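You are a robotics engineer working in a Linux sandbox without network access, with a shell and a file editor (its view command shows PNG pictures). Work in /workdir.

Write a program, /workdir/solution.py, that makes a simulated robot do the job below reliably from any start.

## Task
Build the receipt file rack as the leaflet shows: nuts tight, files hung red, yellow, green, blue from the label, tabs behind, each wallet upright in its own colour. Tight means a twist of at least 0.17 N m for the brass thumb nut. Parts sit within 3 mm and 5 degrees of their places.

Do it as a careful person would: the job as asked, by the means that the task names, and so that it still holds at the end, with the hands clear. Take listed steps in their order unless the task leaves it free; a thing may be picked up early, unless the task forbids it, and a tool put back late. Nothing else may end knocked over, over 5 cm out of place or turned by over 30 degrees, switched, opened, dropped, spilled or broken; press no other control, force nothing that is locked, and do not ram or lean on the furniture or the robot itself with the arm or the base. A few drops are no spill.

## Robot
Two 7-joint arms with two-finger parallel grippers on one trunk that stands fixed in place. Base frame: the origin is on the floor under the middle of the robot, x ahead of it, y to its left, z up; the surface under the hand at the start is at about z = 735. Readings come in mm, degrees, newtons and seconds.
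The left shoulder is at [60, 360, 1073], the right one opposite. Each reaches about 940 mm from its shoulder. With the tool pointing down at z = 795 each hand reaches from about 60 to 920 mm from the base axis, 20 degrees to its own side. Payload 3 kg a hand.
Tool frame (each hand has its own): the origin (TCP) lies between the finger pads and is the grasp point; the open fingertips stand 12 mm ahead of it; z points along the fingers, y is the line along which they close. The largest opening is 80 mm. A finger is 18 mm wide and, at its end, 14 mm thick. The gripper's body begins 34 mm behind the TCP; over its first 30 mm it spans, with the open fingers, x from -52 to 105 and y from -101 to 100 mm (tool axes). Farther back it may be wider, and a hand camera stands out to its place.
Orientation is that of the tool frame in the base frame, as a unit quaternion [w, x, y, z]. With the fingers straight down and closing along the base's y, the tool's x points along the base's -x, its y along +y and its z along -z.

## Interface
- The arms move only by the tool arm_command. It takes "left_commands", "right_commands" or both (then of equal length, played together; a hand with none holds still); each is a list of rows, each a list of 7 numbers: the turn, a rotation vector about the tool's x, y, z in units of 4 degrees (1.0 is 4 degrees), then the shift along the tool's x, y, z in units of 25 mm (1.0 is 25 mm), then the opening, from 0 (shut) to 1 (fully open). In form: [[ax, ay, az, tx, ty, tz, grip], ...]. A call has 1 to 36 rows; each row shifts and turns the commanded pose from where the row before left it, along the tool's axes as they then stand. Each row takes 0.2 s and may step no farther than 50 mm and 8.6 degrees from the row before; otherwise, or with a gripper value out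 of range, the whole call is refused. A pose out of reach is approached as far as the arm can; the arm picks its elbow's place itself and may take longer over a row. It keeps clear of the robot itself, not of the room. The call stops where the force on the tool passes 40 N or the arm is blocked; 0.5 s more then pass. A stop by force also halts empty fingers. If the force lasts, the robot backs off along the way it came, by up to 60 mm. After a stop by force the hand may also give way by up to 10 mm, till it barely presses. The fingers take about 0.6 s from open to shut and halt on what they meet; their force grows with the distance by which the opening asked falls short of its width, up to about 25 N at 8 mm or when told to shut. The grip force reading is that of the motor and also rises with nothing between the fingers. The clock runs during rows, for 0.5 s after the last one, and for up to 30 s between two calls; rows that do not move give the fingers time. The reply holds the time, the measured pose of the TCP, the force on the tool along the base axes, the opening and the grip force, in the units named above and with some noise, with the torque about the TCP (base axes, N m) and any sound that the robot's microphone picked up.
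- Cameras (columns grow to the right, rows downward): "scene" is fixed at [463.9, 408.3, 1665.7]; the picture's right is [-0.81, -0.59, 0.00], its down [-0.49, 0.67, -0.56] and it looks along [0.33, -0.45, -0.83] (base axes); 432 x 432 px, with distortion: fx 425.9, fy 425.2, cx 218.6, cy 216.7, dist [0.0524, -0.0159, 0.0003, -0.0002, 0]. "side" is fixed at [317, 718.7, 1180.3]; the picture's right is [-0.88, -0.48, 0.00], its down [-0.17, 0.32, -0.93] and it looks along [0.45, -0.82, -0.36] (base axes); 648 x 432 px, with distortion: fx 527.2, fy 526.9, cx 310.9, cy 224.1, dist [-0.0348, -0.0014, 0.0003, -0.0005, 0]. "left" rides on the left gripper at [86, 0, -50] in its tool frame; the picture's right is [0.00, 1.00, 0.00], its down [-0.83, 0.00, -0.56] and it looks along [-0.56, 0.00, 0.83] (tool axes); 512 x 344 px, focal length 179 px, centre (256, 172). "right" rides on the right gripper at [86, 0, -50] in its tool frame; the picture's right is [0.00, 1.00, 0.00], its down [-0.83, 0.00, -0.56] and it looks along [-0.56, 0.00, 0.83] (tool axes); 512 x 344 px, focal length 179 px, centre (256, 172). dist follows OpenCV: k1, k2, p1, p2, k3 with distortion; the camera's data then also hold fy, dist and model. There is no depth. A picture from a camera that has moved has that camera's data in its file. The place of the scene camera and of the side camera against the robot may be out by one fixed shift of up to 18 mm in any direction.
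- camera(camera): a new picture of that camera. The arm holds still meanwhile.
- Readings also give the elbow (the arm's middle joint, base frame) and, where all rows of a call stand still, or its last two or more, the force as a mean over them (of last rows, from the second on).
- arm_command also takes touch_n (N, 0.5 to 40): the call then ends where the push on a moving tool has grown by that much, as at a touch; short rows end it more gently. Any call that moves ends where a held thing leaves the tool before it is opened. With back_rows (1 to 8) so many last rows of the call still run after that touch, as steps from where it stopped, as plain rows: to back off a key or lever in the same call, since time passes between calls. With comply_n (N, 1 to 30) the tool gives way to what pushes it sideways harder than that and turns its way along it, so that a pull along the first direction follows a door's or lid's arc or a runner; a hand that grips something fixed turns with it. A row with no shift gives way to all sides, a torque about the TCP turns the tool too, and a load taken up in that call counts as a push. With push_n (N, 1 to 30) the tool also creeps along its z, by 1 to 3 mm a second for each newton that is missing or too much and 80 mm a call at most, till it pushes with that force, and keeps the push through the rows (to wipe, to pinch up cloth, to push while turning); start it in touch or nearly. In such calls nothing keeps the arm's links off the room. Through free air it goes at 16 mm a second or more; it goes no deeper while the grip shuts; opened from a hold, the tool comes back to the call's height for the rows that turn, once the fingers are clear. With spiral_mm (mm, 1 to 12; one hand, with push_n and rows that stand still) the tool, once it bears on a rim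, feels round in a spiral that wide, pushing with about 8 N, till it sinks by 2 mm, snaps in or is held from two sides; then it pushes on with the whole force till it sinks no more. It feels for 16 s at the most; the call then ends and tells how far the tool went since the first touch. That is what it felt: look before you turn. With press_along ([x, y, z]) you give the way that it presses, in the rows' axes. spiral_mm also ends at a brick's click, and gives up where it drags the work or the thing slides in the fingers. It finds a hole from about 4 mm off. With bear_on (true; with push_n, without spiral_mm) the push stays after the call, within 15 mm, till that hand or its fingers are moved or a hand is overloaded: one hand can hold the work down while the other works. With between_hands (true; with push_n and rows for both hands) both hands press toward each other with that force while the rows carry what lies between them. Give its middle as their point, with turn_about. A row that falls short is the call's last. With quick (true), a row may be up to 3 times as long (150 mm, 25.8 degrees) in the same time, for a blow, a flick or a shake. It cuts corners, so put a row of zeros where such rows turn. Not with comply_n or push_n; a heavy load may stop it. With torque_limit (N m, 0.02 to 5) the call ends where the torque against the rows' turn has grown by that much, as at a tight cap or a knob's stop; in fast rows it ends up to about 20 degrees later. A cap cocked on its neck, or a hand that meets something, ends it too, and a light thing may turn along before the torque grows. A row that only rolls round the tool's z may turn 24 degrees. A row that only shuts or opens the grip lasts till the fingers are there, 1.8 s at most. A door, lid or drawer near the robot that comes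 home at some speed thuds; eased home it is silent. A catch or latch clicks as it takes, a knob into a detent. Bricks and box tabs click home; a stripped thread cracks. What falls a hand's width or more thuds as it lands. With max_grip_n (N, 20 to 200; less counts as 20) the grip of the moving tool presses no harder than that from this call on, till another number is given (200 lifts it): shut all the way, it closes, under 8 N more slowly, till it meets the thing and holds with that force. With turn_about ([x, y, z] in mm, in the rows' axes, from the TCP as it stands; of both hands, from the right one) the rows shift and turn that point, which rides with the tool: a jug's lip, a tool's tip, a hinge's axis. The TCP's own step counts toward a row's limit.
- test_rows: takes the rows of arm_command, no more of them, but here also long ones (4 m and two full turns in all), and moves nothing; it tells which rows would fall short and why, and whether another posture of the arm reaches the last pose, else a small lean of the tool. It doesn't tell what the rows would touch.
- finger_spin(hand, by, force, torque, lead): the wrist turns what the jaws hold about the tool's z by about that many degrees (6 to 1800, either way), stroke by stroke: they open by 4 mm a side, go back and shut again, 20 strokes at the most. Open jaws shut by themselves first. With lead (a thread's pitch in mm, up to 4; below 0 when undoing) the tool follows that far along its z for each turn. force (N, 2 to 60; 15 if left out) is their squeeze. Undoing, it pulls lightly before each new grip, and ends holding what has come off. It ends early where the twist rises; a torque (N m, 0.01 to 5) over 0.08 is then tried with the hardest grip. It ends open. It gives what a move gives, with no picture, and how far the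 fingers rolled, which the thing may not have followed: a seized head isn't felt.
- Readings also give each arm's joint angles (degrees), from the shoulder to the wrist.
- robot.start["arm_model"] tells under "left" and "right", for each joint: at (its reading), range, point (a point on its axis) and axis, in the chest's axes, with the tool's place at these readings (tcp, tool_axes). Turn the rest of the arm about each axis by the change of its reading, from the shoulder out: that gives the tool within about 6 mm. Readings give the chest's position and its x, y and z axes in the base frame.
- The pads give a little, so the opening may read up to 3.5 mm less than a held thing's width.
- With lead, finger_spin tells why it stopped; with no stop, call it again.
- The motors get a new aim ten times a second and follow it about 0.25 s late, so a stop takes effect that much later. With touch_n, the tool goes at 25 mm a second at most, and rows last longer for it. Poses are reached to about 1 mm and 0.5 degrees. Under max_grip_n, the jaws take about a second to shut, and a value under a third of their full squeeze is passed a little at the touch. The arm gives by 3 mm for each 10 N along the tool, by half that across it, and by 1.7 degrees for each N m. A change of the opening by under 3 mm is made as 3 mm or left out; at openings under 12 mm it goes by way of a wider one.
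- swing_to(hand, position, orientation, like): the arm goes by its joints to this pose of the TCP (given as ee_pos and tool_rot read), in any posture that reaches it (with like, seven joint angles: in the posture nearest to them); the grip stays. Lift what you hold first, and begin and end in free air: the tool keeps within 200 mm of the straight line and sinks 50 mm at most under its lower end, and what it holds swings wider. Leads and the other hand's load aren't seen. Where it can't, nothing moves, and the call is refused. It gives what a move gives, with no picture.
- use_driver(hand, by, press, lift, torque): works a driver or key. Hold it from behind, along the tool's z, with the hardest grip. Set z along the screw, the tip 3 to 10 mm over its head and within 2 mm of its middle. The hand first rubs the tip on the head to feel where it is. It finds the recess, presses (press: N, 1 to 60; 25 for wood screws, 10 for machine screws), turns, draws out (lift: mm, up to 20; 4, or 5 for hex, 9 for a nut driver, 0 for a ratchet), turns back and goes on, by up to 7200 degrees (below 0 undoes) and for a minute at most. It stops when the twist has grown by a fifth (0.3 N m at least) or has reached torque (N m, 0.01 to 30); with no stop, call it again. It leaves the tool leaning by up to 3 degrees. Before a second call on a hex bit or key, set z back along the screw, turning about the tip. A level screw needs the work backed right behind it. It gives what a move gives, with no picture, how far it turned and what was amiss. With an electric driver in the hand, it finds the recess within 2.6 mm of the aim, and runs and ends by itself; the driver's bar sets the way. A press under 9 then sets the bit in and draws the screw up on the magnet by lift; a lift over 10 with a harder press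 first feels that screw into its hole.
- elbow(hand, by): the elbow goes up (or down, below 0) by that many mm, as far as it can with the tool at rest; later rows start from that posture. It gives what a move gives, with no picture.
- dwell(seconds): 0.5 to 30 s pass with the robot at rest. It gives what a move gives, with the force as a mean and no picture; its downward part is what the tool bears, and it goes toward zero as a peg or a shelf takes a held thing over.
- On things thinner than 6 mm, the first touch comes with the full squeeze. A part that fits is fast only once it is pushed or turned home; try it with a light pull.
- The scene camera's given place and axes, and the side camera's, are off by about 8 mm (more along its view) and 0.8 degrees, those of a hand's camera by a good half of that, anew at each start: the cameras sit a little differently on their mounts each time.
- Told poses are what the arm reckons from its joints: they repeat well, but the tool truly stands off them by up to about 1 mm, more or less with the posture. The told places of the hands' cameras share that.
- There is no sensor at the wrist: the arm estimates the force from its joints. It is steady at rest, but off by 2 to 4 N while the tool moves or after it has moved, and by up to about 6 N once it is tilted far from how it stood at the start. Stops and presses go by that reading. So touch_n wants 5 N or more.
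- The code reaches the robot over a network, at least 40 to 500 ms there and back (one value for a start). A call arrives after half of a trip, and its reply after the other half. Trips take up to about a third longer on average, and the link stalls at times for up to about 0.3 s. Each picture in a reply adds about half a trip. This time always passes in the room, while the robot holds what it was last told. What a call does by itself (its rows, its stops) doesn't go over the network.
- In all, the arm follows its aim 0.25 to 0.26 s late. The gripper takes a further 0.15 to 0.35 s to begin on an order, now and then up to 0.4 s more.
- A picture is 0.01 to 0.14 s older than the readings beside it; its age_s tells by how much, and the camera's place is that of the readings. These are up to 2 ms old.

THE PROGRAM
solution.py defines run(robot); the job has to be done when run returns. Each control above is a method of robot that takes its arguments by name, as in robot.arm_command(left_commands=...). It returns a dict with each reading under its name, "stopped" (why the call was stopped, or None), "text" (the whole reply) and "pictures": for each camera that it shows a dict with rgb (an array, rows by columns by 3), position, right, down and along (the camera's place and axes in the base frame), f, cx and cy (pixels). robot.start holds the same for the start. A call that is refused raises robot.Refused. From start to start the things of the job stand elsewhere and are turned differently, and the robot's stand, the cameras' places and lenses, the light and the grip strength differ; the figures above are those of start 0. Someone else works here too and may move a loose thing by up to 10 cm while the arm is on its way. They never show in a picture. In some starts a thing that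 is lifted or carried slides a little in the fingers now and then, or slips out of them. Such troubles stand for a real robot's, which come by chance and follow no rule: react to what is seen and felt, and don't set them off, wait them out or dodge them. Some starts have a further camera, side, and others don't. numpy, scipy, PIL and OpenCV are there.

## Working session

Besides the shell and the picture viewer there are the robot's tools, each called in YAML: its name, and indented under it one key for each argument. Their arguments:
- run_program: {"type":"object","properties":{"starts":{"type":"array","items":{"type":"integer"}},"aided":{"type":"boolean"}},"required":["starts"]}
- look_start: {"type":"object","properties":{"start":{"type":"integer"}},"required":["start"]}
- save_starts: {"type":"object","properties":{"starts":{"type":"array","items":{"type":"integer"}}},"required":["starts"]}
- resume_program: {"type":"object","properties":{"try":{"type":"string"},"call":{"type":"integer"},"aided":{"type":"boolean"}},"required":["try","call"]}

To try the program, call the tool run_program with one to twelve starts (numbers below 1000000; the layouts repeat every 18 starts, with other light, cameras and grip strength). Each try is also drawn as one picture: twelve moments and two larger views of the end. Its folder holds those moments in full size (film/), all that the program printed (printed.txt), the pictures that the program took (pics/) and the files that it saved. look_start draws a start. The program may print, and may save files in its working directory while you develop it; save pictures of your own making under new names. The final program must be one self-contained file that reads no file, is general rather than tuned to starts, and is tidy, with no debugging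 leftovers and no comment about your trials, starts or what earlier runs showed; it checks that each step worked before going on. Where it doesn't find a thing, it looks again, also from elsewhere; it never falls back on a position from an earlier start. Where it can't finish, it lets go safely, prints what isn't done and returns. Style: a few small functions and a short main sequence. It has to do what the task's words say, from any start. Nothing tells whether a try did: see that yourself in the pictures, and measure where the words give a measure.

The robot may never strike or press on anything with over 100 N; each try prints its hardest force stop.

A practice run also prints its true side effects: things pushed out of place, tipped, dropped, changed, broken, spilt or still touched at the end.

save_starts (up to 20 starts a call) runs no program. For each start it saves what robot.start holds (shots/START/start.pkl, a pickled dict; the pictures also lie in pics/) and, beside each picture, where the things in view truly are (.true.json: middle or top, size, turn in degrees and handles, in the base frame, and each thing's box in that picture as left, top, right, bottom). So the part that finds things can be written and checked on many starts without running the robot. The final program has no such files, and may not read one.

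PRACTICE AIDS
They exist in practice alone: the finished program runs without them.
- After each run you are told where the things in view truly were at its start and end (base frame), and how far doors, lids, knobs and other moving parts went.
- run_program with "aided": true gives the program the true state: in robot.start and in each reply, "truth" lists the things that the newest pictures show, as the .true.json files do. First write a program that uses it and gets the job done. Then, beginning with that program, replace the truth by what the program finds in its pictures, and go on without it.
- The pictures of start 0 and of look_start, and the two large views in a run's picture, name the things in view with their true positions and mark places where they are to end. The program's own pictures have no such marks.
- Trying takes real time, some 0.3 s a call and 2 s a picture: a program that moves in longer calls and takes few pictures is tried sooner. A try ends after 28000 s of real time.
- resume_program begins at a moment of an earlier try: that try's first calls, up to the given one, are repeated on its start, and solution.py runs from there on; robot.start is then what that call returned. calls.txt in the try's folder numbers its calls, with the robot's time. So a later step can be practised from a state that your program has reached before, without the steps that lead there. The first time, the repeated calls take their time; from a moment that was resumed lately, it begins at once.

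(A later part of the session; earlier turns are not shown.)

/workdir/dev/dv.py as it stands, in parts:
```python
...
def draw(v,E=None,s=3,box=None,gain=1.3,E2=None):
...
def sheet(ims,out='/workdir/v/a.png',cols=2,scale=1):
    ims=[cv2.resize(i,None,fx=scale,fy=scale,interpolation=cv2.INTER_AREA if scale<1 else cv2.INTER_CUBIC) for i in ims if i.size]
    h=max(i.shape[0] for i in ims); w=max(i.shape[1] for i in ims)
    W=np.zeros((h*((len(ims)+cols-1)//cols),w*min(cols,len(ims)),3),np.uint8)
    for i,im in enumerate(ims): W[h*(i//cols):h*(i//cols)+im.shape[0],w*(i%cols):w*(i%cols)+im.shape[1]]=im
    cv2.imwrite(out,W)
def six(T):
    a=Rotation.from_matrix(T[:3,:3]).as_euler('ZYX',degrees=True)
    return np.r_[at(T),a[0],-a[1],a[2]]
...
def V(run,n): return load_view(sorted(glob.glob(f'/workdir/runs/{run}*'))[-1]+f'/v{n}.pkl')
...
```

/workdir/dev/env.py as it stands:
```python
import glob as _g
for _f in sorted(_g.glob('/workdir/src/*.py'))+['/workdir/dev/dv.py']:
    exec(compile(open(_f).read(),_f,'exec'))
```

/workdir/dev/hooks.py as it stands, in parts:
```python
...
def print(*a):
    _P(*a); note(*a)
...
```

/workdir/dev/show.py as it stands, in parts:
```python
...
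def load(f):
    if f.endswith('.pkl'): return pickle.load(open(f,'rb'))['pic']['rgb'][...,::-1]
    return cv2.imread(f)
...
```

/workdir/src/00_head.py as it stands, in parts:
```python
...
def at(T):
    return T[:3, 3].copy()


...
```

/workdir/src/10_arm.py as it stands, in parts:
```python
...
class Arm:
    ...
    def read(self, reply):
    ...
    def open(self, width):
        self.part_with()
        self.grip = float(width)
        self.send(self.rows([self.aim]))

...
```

```bash
cd /workdir; ls runs | tail -30; cat dev/log.sh dev/sum.sh dev/s.sh dev/pics.py; nproc; free -g
```

```text
033_start3
034_start3
035_start3
036_start0
036_start1
036_start2
036_start4
036_start5
036_start8
037_start18
037_start20
037_start22
037_start23
037_start24
037_start25
037_start26
037_start27
037_start28
037_start30
038_start0
039_start36
039_start37
039_start38
039_start39
039_start40
039_start41
039_start42
039_start43
039_start44
039_start45
#!/bin/bash
cd /workdir; d=$(ls -d runs/* | tail -1); echo $d $(date +%H:%M); cut -c1-${2:-220} $d/log.txt | tail -${1:-60}
#!/bin/bash
# summary of all runs of a batch: dev/sum.sh 036
cd /workdir
for d in runs/$1*; do echo "### $d  $(grep -c checkpoint $d/log.txt) ck; $(grep checkpoint $d/log.txt | tail -1 | sed 's/.*call/call/')"; grep "LOST\|FAILED\|^\[[0-9]*\] [a-z]* \?[a-z0-9]*: \|passed its limit\|blocked" $d/log.txt | cut -c1-${2:-170} | tail -${3:-12}; done
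#!/bin/bash
# dev/s.sh 037_start18 from to
awk -v a=$2 -v b=$3 '{n=substr($1,2)+0; if(n>=a&&n<=b) print}' /workdir/runs/$1/log.txt | cut -c1-${4:-180}
import sys
exec(open('/workdir/dev/env.py').read())
run=sorted(glob.glob('/workdir/runs/'+sys.argv[1]+'*'))[-1]
ims=[]
for n in sys.argv[2:]:
    im=draw(load_view(f'{run}/v{n}.pkl'),s=1,gain=1.4); cv2.putText(im,n,(4,16),0,.5,(0,255,255)); ims.append(im)
sheet(ims,cols=2 if len(ims) in(2,4) else 3,scale=1 if len(ims)>4 else 1.3 if len(ims)>1 else 2)
2
               total        used        free      shared  buff/cache   available
Mem:               3           0           3           0           0           3
Swap:              0           0           0
```

View /workdir/start0/pics/000_scene.png

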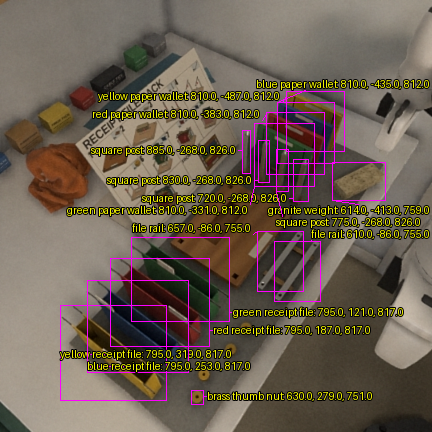

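```bash
cd /workdir && grep -H "LOST" runs/03[4-8]*/log.txt | cut -c1-220; echo; grep -B6 -A3 "weight: the right" runs/039_start39/log.txt runs/039_start40/log.txt | cut -c1-230; cat runs/039_start39/printed.txt | head -20; ls runs/039_start39 | head -80
```

```text
runs/037_start25/log.txt:[352] LOST nut [670.59 171.11 960.63 -13.16  -0.24   0.07] 0.0 after 4.0 [ 40.59 -93.59 200.5 ]
runs/037_start27/log.txt:[865] LOST red wallet [ 810.44 -282.14 1041.32    0.29    0.02    0.15] 0.0 after 3.3 [ 64.8    0.33 162.03]

runs/039_start39/log.txt-[63] locate weight 63 [ 672.08 -371.53  774.     72.21] 1.0 0.96
runs/039_start39/log.txt-[65]   r 12 touch_n=5 at [ 672.49 -371.88  788.7 ] err [ 0.43 -0.31  9.05] [ 0.1  0.1 -0. ] f [-1.6  0.   1.6] t [-0.15  0.    0.31] w 0.0 row 10 (right hand): TOUCH; the commanded pose now lies on t
runs/039_start39/log.txt-[66]   r 4 push_n=18 at [ 672.49 -371.78  788.6 ] err [ 0.4  -0.23 -0.1 ] [ 0.  -0.2 -0.2] f [-7.1  0.  18.6] t [-0.19  0.14  0.33] w 0.0 
runs/039_start39/log.txt-[67]   r 19 push_n=18 at [ 612.19 -370.78  788.7 ] err [2.78 0.74 0.09] [ 0.  -0.6 -0.2] f [ 1.9 -1.1 19. ] t [-0.06  0.34  0.22] w 0.0 
runs/039_start39/log.txt-[69]   r 12  at [ 610.79 -377.38  920.2 ] err [-0.11  1.77 58.22] [ 0.1 -0.2 -8.9] f [ 0.1 -0.8  1.3] t [-0.03  0.01  0.19] w 79.2 row 11 (right hand): the arm was blocked (forearm on somethi
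runs/039_start39/log.txt-[69]    TEXT the right forearm leant on something, up to 29 N
runs/039_start39/log.txt:[69] weight: the right hand met something on its way
runs/039_start39/log.txt-[69]   where glide:165 <- move:169 <- take_weight:702 <- set_weight:737 <- attempt:1149
runs/039_start39/log.txt-[70]    TEXT the right forearm leant on something, up to 10 N
runs/039_start39/log.txt-[71] REPORT view left 71 [ 480.  349. 1040.    0.   -0.    0.]
--
runs/039_start40/log.txt-[63]   r 12 touch_n=5 at [ 644.71 -432.5   788.48] err [0.22 0.05 8.86] [-0.1  0.3  0.1] f [-0.7  1.7  1.6] t [-0.23 -0.15 -0.07] w 0.0 row 10 (right hand): TOUCH; the commanded pose now lies on t
runs/039_start40/log.txt-[64]   r 4 push_n=18 at [ 644.91 -432.6   788.28] err [ 0.4   0.01 -0.2 ] [-0.1  0.   0.1] f [-5.3  2.1 17.2] t [-0.19 -0.06 -0.09] w 0.0 
runs/039_start40/log.txt-[65]   r 11 push_n=18 at [ 617.51 -432.9   788.48] err [ 3.56 -0.29  0.22] [-0.  -0.8  0.2] f [ 5.   1.4 18.4] t [-0.17 -0.02 -0.23] w 0.0 
runs/039_start40/log.txt-[71] locate weight 71 [ 620.15 -432.65  774.     64.49] 0.88 0.99
runs/039_start40/log.txt-[72]   r 2  at [ 615.61 -439.2   794.48] err [-1.04  0.68  2.46] [0.5 0.4 0.2] f [0.8 2.5 1.3] t [-0.32 -0.02 -0.04] w 79.4 row 2 (right hand): the arm was blocked; the commanded pose 
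runs/039_start40/log.txt-[72]    TEXT the right forearm leant on something, up to 21 N
runs/039_start40/log.txt:[72] weight: the right hand met something on its way
runs/039_start40/log.txt-[72]   where glide:165 <- move:169 <- grasp:562 <- take_weight:710 <- set_weight:737 <- attempt:1149
runs/039_start40/log.txt-[74] REPORT view left 74 [ 480.  350. 1040.    0.    0.    0.]
runs/039_start40/log.txt-[76] REPORT view right 76 [ 616. -439.  795.   65.   22.    1.]
weight: the right hand met something on its way
calls.txt
cases.pkl
ck_0.pkl
ck_1.pkl
ck_2.pkl
ck_3.pkl
ck_end.pkl
elbow.txt
film
film.png
log.txt
pics
printed.txt
scene74.png
solution.py
truth74.pkl
v10.pkl
v114.pkl
v123.pkl
v126.pkl
v129.pkl
v13.pkl
v134.pkl
v145.pkl
v148.pkl
v151.pkl
v156.pkl
v159.pkl
v16.pkl
v162.pkl
v165.pkl
v171.pkl
v174.pkl
v184.pkl
v187.pkl
v19.pkl
v190.pkl
v195.pkl
v198.pkl
v208.pkl
v211.pkl
v214.pkl
v22.pkl
v220.pkl
v223.pkl
v235.pkl
v238.pkl
v241.pkl
v246.pkl
v249.pkl
v252.pkl
v27.pkl
v30.pkl
v33.pkl
v36.pkl
v39.pkl
v4.pkl
v42.pkl
v50.pkl
v55.pkl
v59.pkl
v63.pkl
v7.pkl
v71.pkl
v73.pkl
v83.pkl
v87.pkl
v91.pkl
v99.pkl
```

```bash
cd /workdir && cat > dev/cases.py <<'E'
exec(open('/workdir/dev/env.py').read())
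def cases(pat='039'):
    out=[]
    for d in sorted(glob.glob(f'/workdir/runs/{pat}*')):
        if os.path.exists(d+'/cases.pkl'):
            for c in pickle.load(open(d+'/cases.pkl','rb')):
                c['run']=os.path.basename(d); out.append(c)
    return out
E
python3 - <<'E'
exec(open('/workdir/dev/cases.py').read())
C=cases()
print(C[0]['truth'][0])
for i,c in enumerate(C):
    w=c['part'].split()
    tr=[t for t in c['truth'] if all(k in t['name'] for k in w)]
    l=at(c['loose'])
    print(i,c['run'][-2:],c['part'],c['k'],six(c['loose']).round(0),'|',[(np.round(t.get('centre',t.get('middle'))).tolist(),t.get('yaw'),t.get('tilt')) for t in tr if len(tr)==1 or abs(t.get('tilt',0) or 0)>3 or 'rail' in t['name']])
E
```

```text
{'name': 'granite weight', 'centre': [802.0, -88.0, 765.0], 'size': [130.0, 50.0, 30.0], 'yaw': -90.0, 'tilt': 0, 'foot_top_z': [750.0, 780.0]}
0 36 rail 10 [ 666. -122.  959.   60.    0.    0.] | [([634.0, -106.0, 755.0], -90.0, 0), ([657.0, -86.0, 755.0], -90.0, 0)]
1 36 post 6 [ 711. -153.  946.    0.    0.   -0.] | []
2 36 blue wallet 7 [ 810. -435. 1071.   -0.    0.    0.] | [([809.0, -464.0, 814.0], 0.0, 27)]
3 36 green file 6 [ 796.  121. 1049.   -0.   -0.    0.] | [([794.0, 121.0, 817.0], 0.0, 0)]
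4 36 red file 6 [ 797.  187. 1049.   -0.    0.    0.] | [([795.0, 187.0, 817.0], 0.0, 0)]
5 37 rail 4 [610.  14. 905.  90.   0.   0.] | [([611.0, 13.0, 755.0], -90.0, 0), ([657.0, 14.0, 755.0], -90.0, 0)]
6 37 post 5 [713. -81. 943.   0.   0.  -0.] | [([716.0, -62.0, 772.0], -20.0, 90)]
7 37 nut 10 [802. 176. 963. -12.  -0.  -0.] | [([630.0, 379.0, 751.0], -90.0, 0)]
8 37 green wallet 8 [ 811. -230. 1094.    0.   -0.    0.] | [([810.0, -260.0, 814.0], 0.0, 27)]
9 37 blue file 8 [ 796.  354. 1073.   -0.    0.   -0.] | [([796.0, 354.0, 817.0], 0.0, 0)]
10 37 yellow file 7 [ 795.  419. 1071.   -0.   -0.    0.] | [([797.0, 420.0, 817.0], 0.0, 0)]
11 38 rail 5 [609. -87. 932.  90.   0.   0.] | [([611.0, -86.0, 755.0], -90.0, 0), ([657.0, -86.0, 755.0], -90.0, 0)]
12 38 post 7 [ 705. -123.  944.    0.    0.    0.] | [([730.0, -82.0, 772.0], -1.0, 90)]
13 38 blue wallet 6 [ 811. -435. 1046.   -0.   -0.   -0.] | [([810.0, -435.0, 812.0], 0.0, 0)]
14 38 yellow wallet 4 [ 811. -486.  997.   -0.    0.   -0.] | [([809.0, -487.0, 812.0], 0.0, 0)]
15 38 blue file 13 [ 768.  122. 1072.  -34.    0.    1.] | [([776.0, 157.0, 964.0], -26.0, 0)]
16 39 rail 5 [610.  13. 933.  90.  -0.  -0.] | [([611.0, 13.0, 755.0], -90.0, 0), ([657.0, 14.0, 755.0], -90.0, 0)]
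17 39 post 10 [695.  62. 943.   0.   0.   0.] | [([700.0, 88.0, 772.0], -118.0, 90)]
18 39 blue wallet 4 [ 810. -334.  997.    0.    0.   -0.] | [([810.0, -335.0, 812.0], -1.0, 0)]
19 39 yellow wallet 6 [ 807. -388. 1046.   -0.    0.    0.] | [([809.0, -386.0, 812.0], 0.0, 0)]
20 39 blue file 10 [ 782.  281. 1071.  -18.   -0.   -0.] | [([784.0, 302.0, 786.0], -2.0, 67)]
21 40 rail 6 [610. -35. 960.  90.  -0.   0.] | [([611.0, -39.0, 755.0], -90.0, 0), ([657.0, -36.0, 755.0], -90.0, 0)]
22 40 post 8 [702. -46. 943.   0.   0.   0.] | [([706.0, -13.0, 772.0], -72.0, 90)]
23 40 nut 6 [616. 282. 957.   0.   0.   0.] | [([630.0, 329.0, 751.0], -90.0, 0)]
24 40 green wallet 8 [ 810. -280. 1095.   -0.   -0.   -0.] | [([811.0, -310.0, 814.0], 0.0, 27)]
25 40 blue file 11 [ 778.  214. 1072.  -22.   -0.    0.] | [([788.0, 270.0, 794.0], 0.0, 77)]
26 41 rail 4 [610.  14. 905.  90.  -0.   0.] | [([618.0, 14.0, 755.0], -90.0, 0), ([657.0, 14.0, 755.0], -90.0, 0)]
27 41 post 9 [700.  33. 943.   0.  -0.  -0.] | [([738.0, 57.0, 772.0], -75.0, 90)]
28 41 nut 9 [786. 141. 962. -12.  -0.   0.] | [([630.0, 379.0, 751.0], -90.0, 0)]
29 41 blue wallet 4 [ 811. -335.  998.   -0.    0.    0.] | [([810.0, -335.0, 812.0], 1.0, 0)]
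30 41 yellow wallet 9 [ 810. -387. 1095.   -0.   -0.   -0.] | [([810.0, -358.0, 814.0], 0.0, 27)]
31 41 green file 10 [ 782.  181. 1073.  -20.    0.   -0.] | [([805.0, 195.0, 829.0], -13.0, 7)]
32 41 red file 9 [ 796.  287. 1072.   -0.   -0.    0.] | [([797.0, 287.0, 817.0], 0.0, 0)]
33 42 rail 8 [608.  13. 960.  90.  -0.  -1.] | [([617.0, 13.0, 755.0], -90.0, 180), ([657.0, 14.0, 755.0], -90.0, 0)]
34 42 post 5 [710. -81. 943.   0.   0.   0.] | [([716.0, -62.0, 772.0], 57.0, 90)]
35 42 nut 8 [779. 148. 962. -11.  -0.   0.] | [([642.0, 397.0, 751.0], 102.0, 0)]
36 42 green wallet 7 [ 810. -231. 1070.   -0.   -0.   -0.] | [([813.0, -232.0, 812.0], 0.0, 0)]
37 42 red wallet 9 [ 810. -283.  900.   -0.    0.    0.] | [([807.0, -284.0, 812.0], 0.0, 0)]
38 42 blue file 9 [ 795.  354. 1072.    0.   -0.   -0.] | [([794.0, 354.0, 817.0], 0.0, 0)]
39 42 yellow file 4 [ 795.  419. 1001.    0.   -0.   -0.] | [([797.0, 419.0, 817.0], 0.0, 0)]
40 43 rail 3 [610.  14. 879.  90.   0.  -0.] | [([610.0, 14.0, 755.0], -90.0, 0), ([657.0, 14.0, 755.0], -90.0, 0)]
41 43 nut 4 [647. 312. 957.   0.   0.   0.] | [([630.0, 379.0, 751.0], -90.0, 0)]
42 43 green wallet 10 [ 807. -230. 1096.    0.   -0.    0.] | [([811.0, -200.0, 813.0], 0.0, 29)]
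43 43 red wallet 6 [ 811. -282. 1046.   -0.    0.   -0.] | [([807.0, -283.0, 812.0], 0.0, 0)]
44 43 blue file 12 [ 774.  235. 1072.  -30.   -0.   -0.] | [([762.0, 209.0, 781.0], 1.0, 117)]
45 44 rail 5 [610.  63. 933.  90.  -0.  -0.] | [([613.0, 69.0, 755.0], -90.0, 0), ([657.0, 64.0, 755.0], -90.0, 0)]
46 44 post 4 [ 722. -118.  943.    0.   -0.    0.] | []
47 44 nut 6 [622. 358. 958.   0.  -0.  -0.] | [([630.0, 429.0, 751.0], -90.0, 0)]
48 44 blue wallet 10 [ 811. -285. 1094.   -0.    0.   -0.] | [([811.0, -314.0, 814.0], 0.0, 27)]
49 44 green file 4 [ 794.  271. 1001.    0.    0.   -0.] | [([795.0, 272.0, 817.0], 0.0, 0)]
50 44 red file 13 [ 776.  235. 1072.  -33.   -0.   -0.] | [([729.0, 242.0, 786.0], -19.0, 94)]
51 45 rail 5 [609.  13. 933.  90.  -0.   0.] | [([610.0, 14.0, 755.0], -90.0, 0), ([657.0, 14.0, 755.0], -90.0, 0)]
52 45 post 7 [706. -26. 944.  -0.   0.  -0.] | [([656.0, -52.0, 764.0], -171.0, 90)]
53 45 nut 8 [712. 287. 960.  -7.  -0.   0.] | [([638.0, 287.0, 755.0], 10.0, 90)]
54 45 green wallet 10 [ 815. -230. 1095.    0.    0.    0.] | [([808.0, -231.0, 812.0], 0.0, 0)]
55 45 red wallet 5 [ 810. -283. 1022.    0.   -0.    0.] | [([817.0, -283.0, 812.0], 1.0, 0)]
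56 45 blue file 10 [ 782.  281. 1072.  -18.   -0.   -0.] | [([792.0, 336.0, 817.0], -4.0, 0)]
57 45 yellow file 12 [ 776.  296. 1072.  -26.    0.    0.] | [([782.0, 336.0, 942.0], -17.0, 0)]
```

```bash
cd /workdir && grep -l "slipped" runs/*/log.txt runs/*/printed.txt | xargs grep -H "slipped" | grep -v "^runs/039" | grep log.txt | cut -c1-150; echo; grep -H "leant" runs/03[5-9]*/log.txt | cut -c1-150; echo; awk '$1>=52 && $1<=72' runs/039_start39/elbow.txt; echo;  awk '$1>=52 && $1<=74' runs/039_start40/elbow.txt; python3 - <<'E'
import json,glob
for s in range(18):
    f=glob.glob(f'/workdir/shots/{s}/pics/*scene.true.json')
    if not f: continue
    t=json.load(open(f[0])); t=t if isinstance(t,list) else t.get('things',t)
    w=[x for x in t if 'weight' in x['name']][0]; r=[x for x in t if 'rail' in x['name']][0]
    print(s,w['centre'][0],w['centre'][1]-r['centre'][1],w['yaw'],r['centre'][1])
E
```

```text
runs/017_start3/log.txt:    raise Dropped("the part slipped out of the fingers")
runs/017_start3/log.txt:<run_path>.Dropped: the part slipped out of the fingers
runs/017_start3/log.txt:[201] FAILED Dropped('the part slipped out of the fingers')
runs/018_start3/log.txt:    raise Dropped("the part slipped out of the fingers")
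runs/018_start3/log.txt:<run_path>.Dropped: the part slipped out of the fingers
runs/018_start3/log.txt:[202] FAILED Dropped('the part slipped out of the fingers')
runs/035_start3/log.txt:[657] red file: the part slipped out of the fingers
runs/036_start1/log.txt:[243] nut 1: the part slipped out of the fingers
runs/036_start1/log.txt:[792] yellow wallet: the part slipped out of the fingers
runs/036_start2/log.txt:[142] post 2: the part slipped out of the fingers
runs/037_start25/log.txt:[352] nut 2: the part slipped out of the fingers
runs/037_start27/log.txt:[865] red wallet: the part slipped out of the fingers

runs/038_start0/log.txt:[4]    TEXT the right forearm leant on something, up to 65 N | hardest press of base, trunk or arm so far: 65 N
runs/039_start39/log.txt:[69]    TEXT the right forearm leant on something, up to 29 N
runs/039_start39/log.txt:[70]    TEXT the right forearm leant on something, up to 10 N
runs/039_start39/log.txt:[72]    TEXT the right forearm leant on something, up to 10 N
runs/039_start39/log.txt:[75]    TEXT the right forearm leant on something, up to 10 N
runs/039_start39/log.txt:[76]    TEXT the right forearm leant on something, up to 10 N
runs/039_start39/log.txt:[77]    TEXT the right forearm leant on something, up to 10 N
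runs/039_start39/log.txt:[78]    TEXT the right forearm leant on something, up to 20 N
runs/039_start40/log.txt:[72]    TEXT the right forearm leant on something, up to 21 N

52 l [ 480.  350. 1040.    0.   -0.    0.] elbow [  30.  367. 1398.] j [  5. -20.  -3. 145.  -1.  55.   2.]
53 r [703.  12. 897.  -0.  10.  -0.] elbow [ 306. -245. 1254.] j [ 21.  42.  12.  86. -18.  46.  42.]
54 r [702.  13. 896.  -0.  10.  -0.] elbow [ 306. -245. 1254.] j [ 22.  42.  12.  86. -18.  46.  42.]
56 r [ 560.  -87. 1000.   -0.    0.    0.] elbow [ 177. -313. 1374.] j [  9.   8.  20. 120.  -4.  52.  31.]
57 r [ 560. -316. 1000.    0.    0.    0.] elbow [ 127. -352. 1393.] j [ -3.  -3.   8. 133.   1.  50.   4.]
58 r [ 560. -316. 1000.    0.   -0.    0.] elbow [ 127. -352. 1393.] j [ -3.  -3.   8. 133.   0.  50.   4.]
60 r [ 652. -371.  905.    0.   15.   -0.] elbow [ 229. -372. 1352.] j [ -6.  17.   5. 129.  -3.  19.   0.]
61 r [ 652. -371.  905.    0.   15.   -0.] elbow [ 229. -372. 1352.] j [ -6.  17.   5. 129.  -3.  19.   1.]
62 r [ 652. -371.  905.    0.   15.   -0.] elbow [ 229. -372. 1352.] j [ -6.  17.   5. 129.  -3.  19.   1.]
64 r [ 672. -371.  803.   -0.   25.    0.] elbow [ 304. -371. 1290.] j [ -3.  34.   1. 128.  -4.  -6.   3.]
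65 r [ 672. -372.  789.   -0.   25.    0.] elbow [ 312. -371. 1281.] j [ -3.  36.   1. 127.  -4.  -7.   3.]
66 r [ 672. -372.  789.   -0.   25.    0.] elbow [ 312. -370. 1280.] j [ -2.  36.   0. 127.  -4.  -8.   3.]
67 r [ 612. -371.  789.   -0.   26.    0.] elbow [ 295. -368. 1300.] j [ -2.  31.  -0. 138.  -4. -15.   2.]
68 r [ 609. -372.  899.   -0.   25.   -0.] elbow [ 207. -370. 1364.] j [ -6.  12.   4. 143.  -4.  -0.   2.]
69 r [ 611. -377.  920.   63.   22.   -0.] elbow [ 188. -479. 1349.] j [-68.  23.  62. 133.   2.  29. -74.]
70 l [ 480.  349. 1040.    0.   -0.    0.] elbow [  30.  367. 1398.] j [  5. -20.  -3. 145.  -1.  55.   2.]
72 r [ 611. -377.  920.   63.   22.   -0.] elbow [ 188. -479. 1349.] j [-68.  23.  62. 133.   2.  29. -74.]

52 r [701. -35. 896.   0.  10.  -0.] elbow [ 304. -277. 1273.] j [ 14.  38.  16.  94. -21.  42.  41.]
54 r [ 560. -135. 1000.    0.    0.   -0.] elbow [ 162. -325. 1381.] j [  2.   5.  22. 124.  -3.  52.  26.]
55 r [ 560. -366. 1000.    0.   -0.    0.] elbow [ 126. -358. 1393.] j [-10.  -3.   9. 133.   1.  50.  -1.]
56 r [ 560. -366. 1000.    0.   -0.   -0.] elbow [ 126. -358. 1393.] j [-10.  -3.   9. 133.   0.  50.  -1.]
58 r [ 625. -432.  905.    0.   15.   -0.] elbow [ 212. -388. 1361.] j [-14.  14.   6. 134.   2.  18. -10.]
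59 r [ 624. -433.  904.    0.   15.   -0.] elbow [ 212. -388. 1361.] j [-14.  14.   6. 134.   2.  18.  -9.]
60 r [ 624. -433.  904.    0.   15.   -0.] elbow [ 212. -388. 1361.] j [-14.  14.   6. 134.   2.  18.  -9.]
62 r [ 645. -432.  803.    0.   25.   -0.] elbow [ 290. -411. 1299.] j [-15.  32.   8. 132.   5.  -8. -14.]
63 r [ 645. -432.  788.    0.   25.   -0.] elbow [ 299. -413. 1289.] j [-15.  34.   8. 131.   4.  -9. -14.]
64 r [ 645. -433.  788.    0.   25.   -0.] elbow [ 299. -414. 1289.] j [-15.  34.   8. 131.   4. -10. -14.]
65 r [ 618. -433.  788.    0.   26.   -0.] elbow [ 290. -420. 1296.] j [-18.  32.  10. 137.   3. -14. -14.]
66 r [ 614. -433.  899.    0.   25.   -0.] elbow [ 208. -399. 1361.] j [-23.  14.  15. 141.   4.   1. -13.]
67 r [ 615. -439.  852.   65.   22.   -0.] elbow [ 218. -514. 1314.] j [-60.  31.  47. 129.  -2.  26. -82.]
68 r [ 614. -440.  861.   65.   22.   -0.] elbow [ 213. -512. 1318.] j [-62.  30.  49. 129.  -0.  27. -82.]
69 r [ 614. -440.  861.   65.   22.   -0.] elbow [ 213. -512. 1318.] j [-62.  30.  49. 129.  -0.  27. -82.]
70 r [ 614. -440.  861.   65.   22.   -0.] elbow [ 213. -512. 1318.] j [-62.  30.  49. 129.  -0.  27. -82.]
72 r [ 616. -439.  794.   64.   22.    1.] elbow [ 247. -531. 1279.] j [-55.  39.  40. 126.  -5.  21. -81.]
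73 l [ 480.  350. 1040.    0.    0.    0.] elbow [  29.  367. 1398.] j [  4. -20.  -3. 145.  -1.  55.   2.]
0 614.0 -327.0 -114.0 -86.0
1 612.0 -295.0 171.0 14.0
2 663.0 -311.0 -99.0 -86.0
3 672.0 -385.0 -108.0 14.0
4 645.0 -397.0 -115.0 -36.0
5 626.0 -339.0 152.0 14.0
6 644.0 -368.0 119.0 14.0
7 617.0 -320.0 -13.0 14.0
8 623.0 -350.0 -12.0 64.0
9 634.0 -338.0 3.0 14.0
10 644.0 -336.0 55.0 14.0
11 638.0 -272.0 -114.0 14.0
12 640.0 -290.0 -90.0 -36.0
13 615.0 -264.0 -134.0 -36.0
14 673.0 -306.0 99.0 14.0
15 627.0 -397.0 -169.0 14.0
16 613.0 -351.0 -24.0 -36.0
17 626.0 -358.0 60.0 -36.0
```

```bash
cd /workdir && python3 - <<'E'
exec(open('/workdir/dev/cases.py').read())
C=cases()
ims=[]
for i in (1,6,17,52,46,27):
    c=C[i]; v=V(c['run'],c['calls'][1]); im=draw(v,s=1,gain=1.4); cv2.putText(im,f"{i} {c['part']}",(4,16),0,.5,(0,255,255)); ims.append(im)
sheet(ims,cols=2,scale=1.3)
ims=[]
for i in (7,28,35,53,2,42):
    c=C[i]; v=V(c['run'],c['calls'][1]); im=draw(v,s=1,gain=1.4); cv2.putText(im,f"{i} {c['part']}",(4,16),0,.5,(0,255,255)); ims.append(im)
sheet(ims,'/workdir/v/b.png',cols=2,scale=1.3)
E
```

```text
(no output)
```

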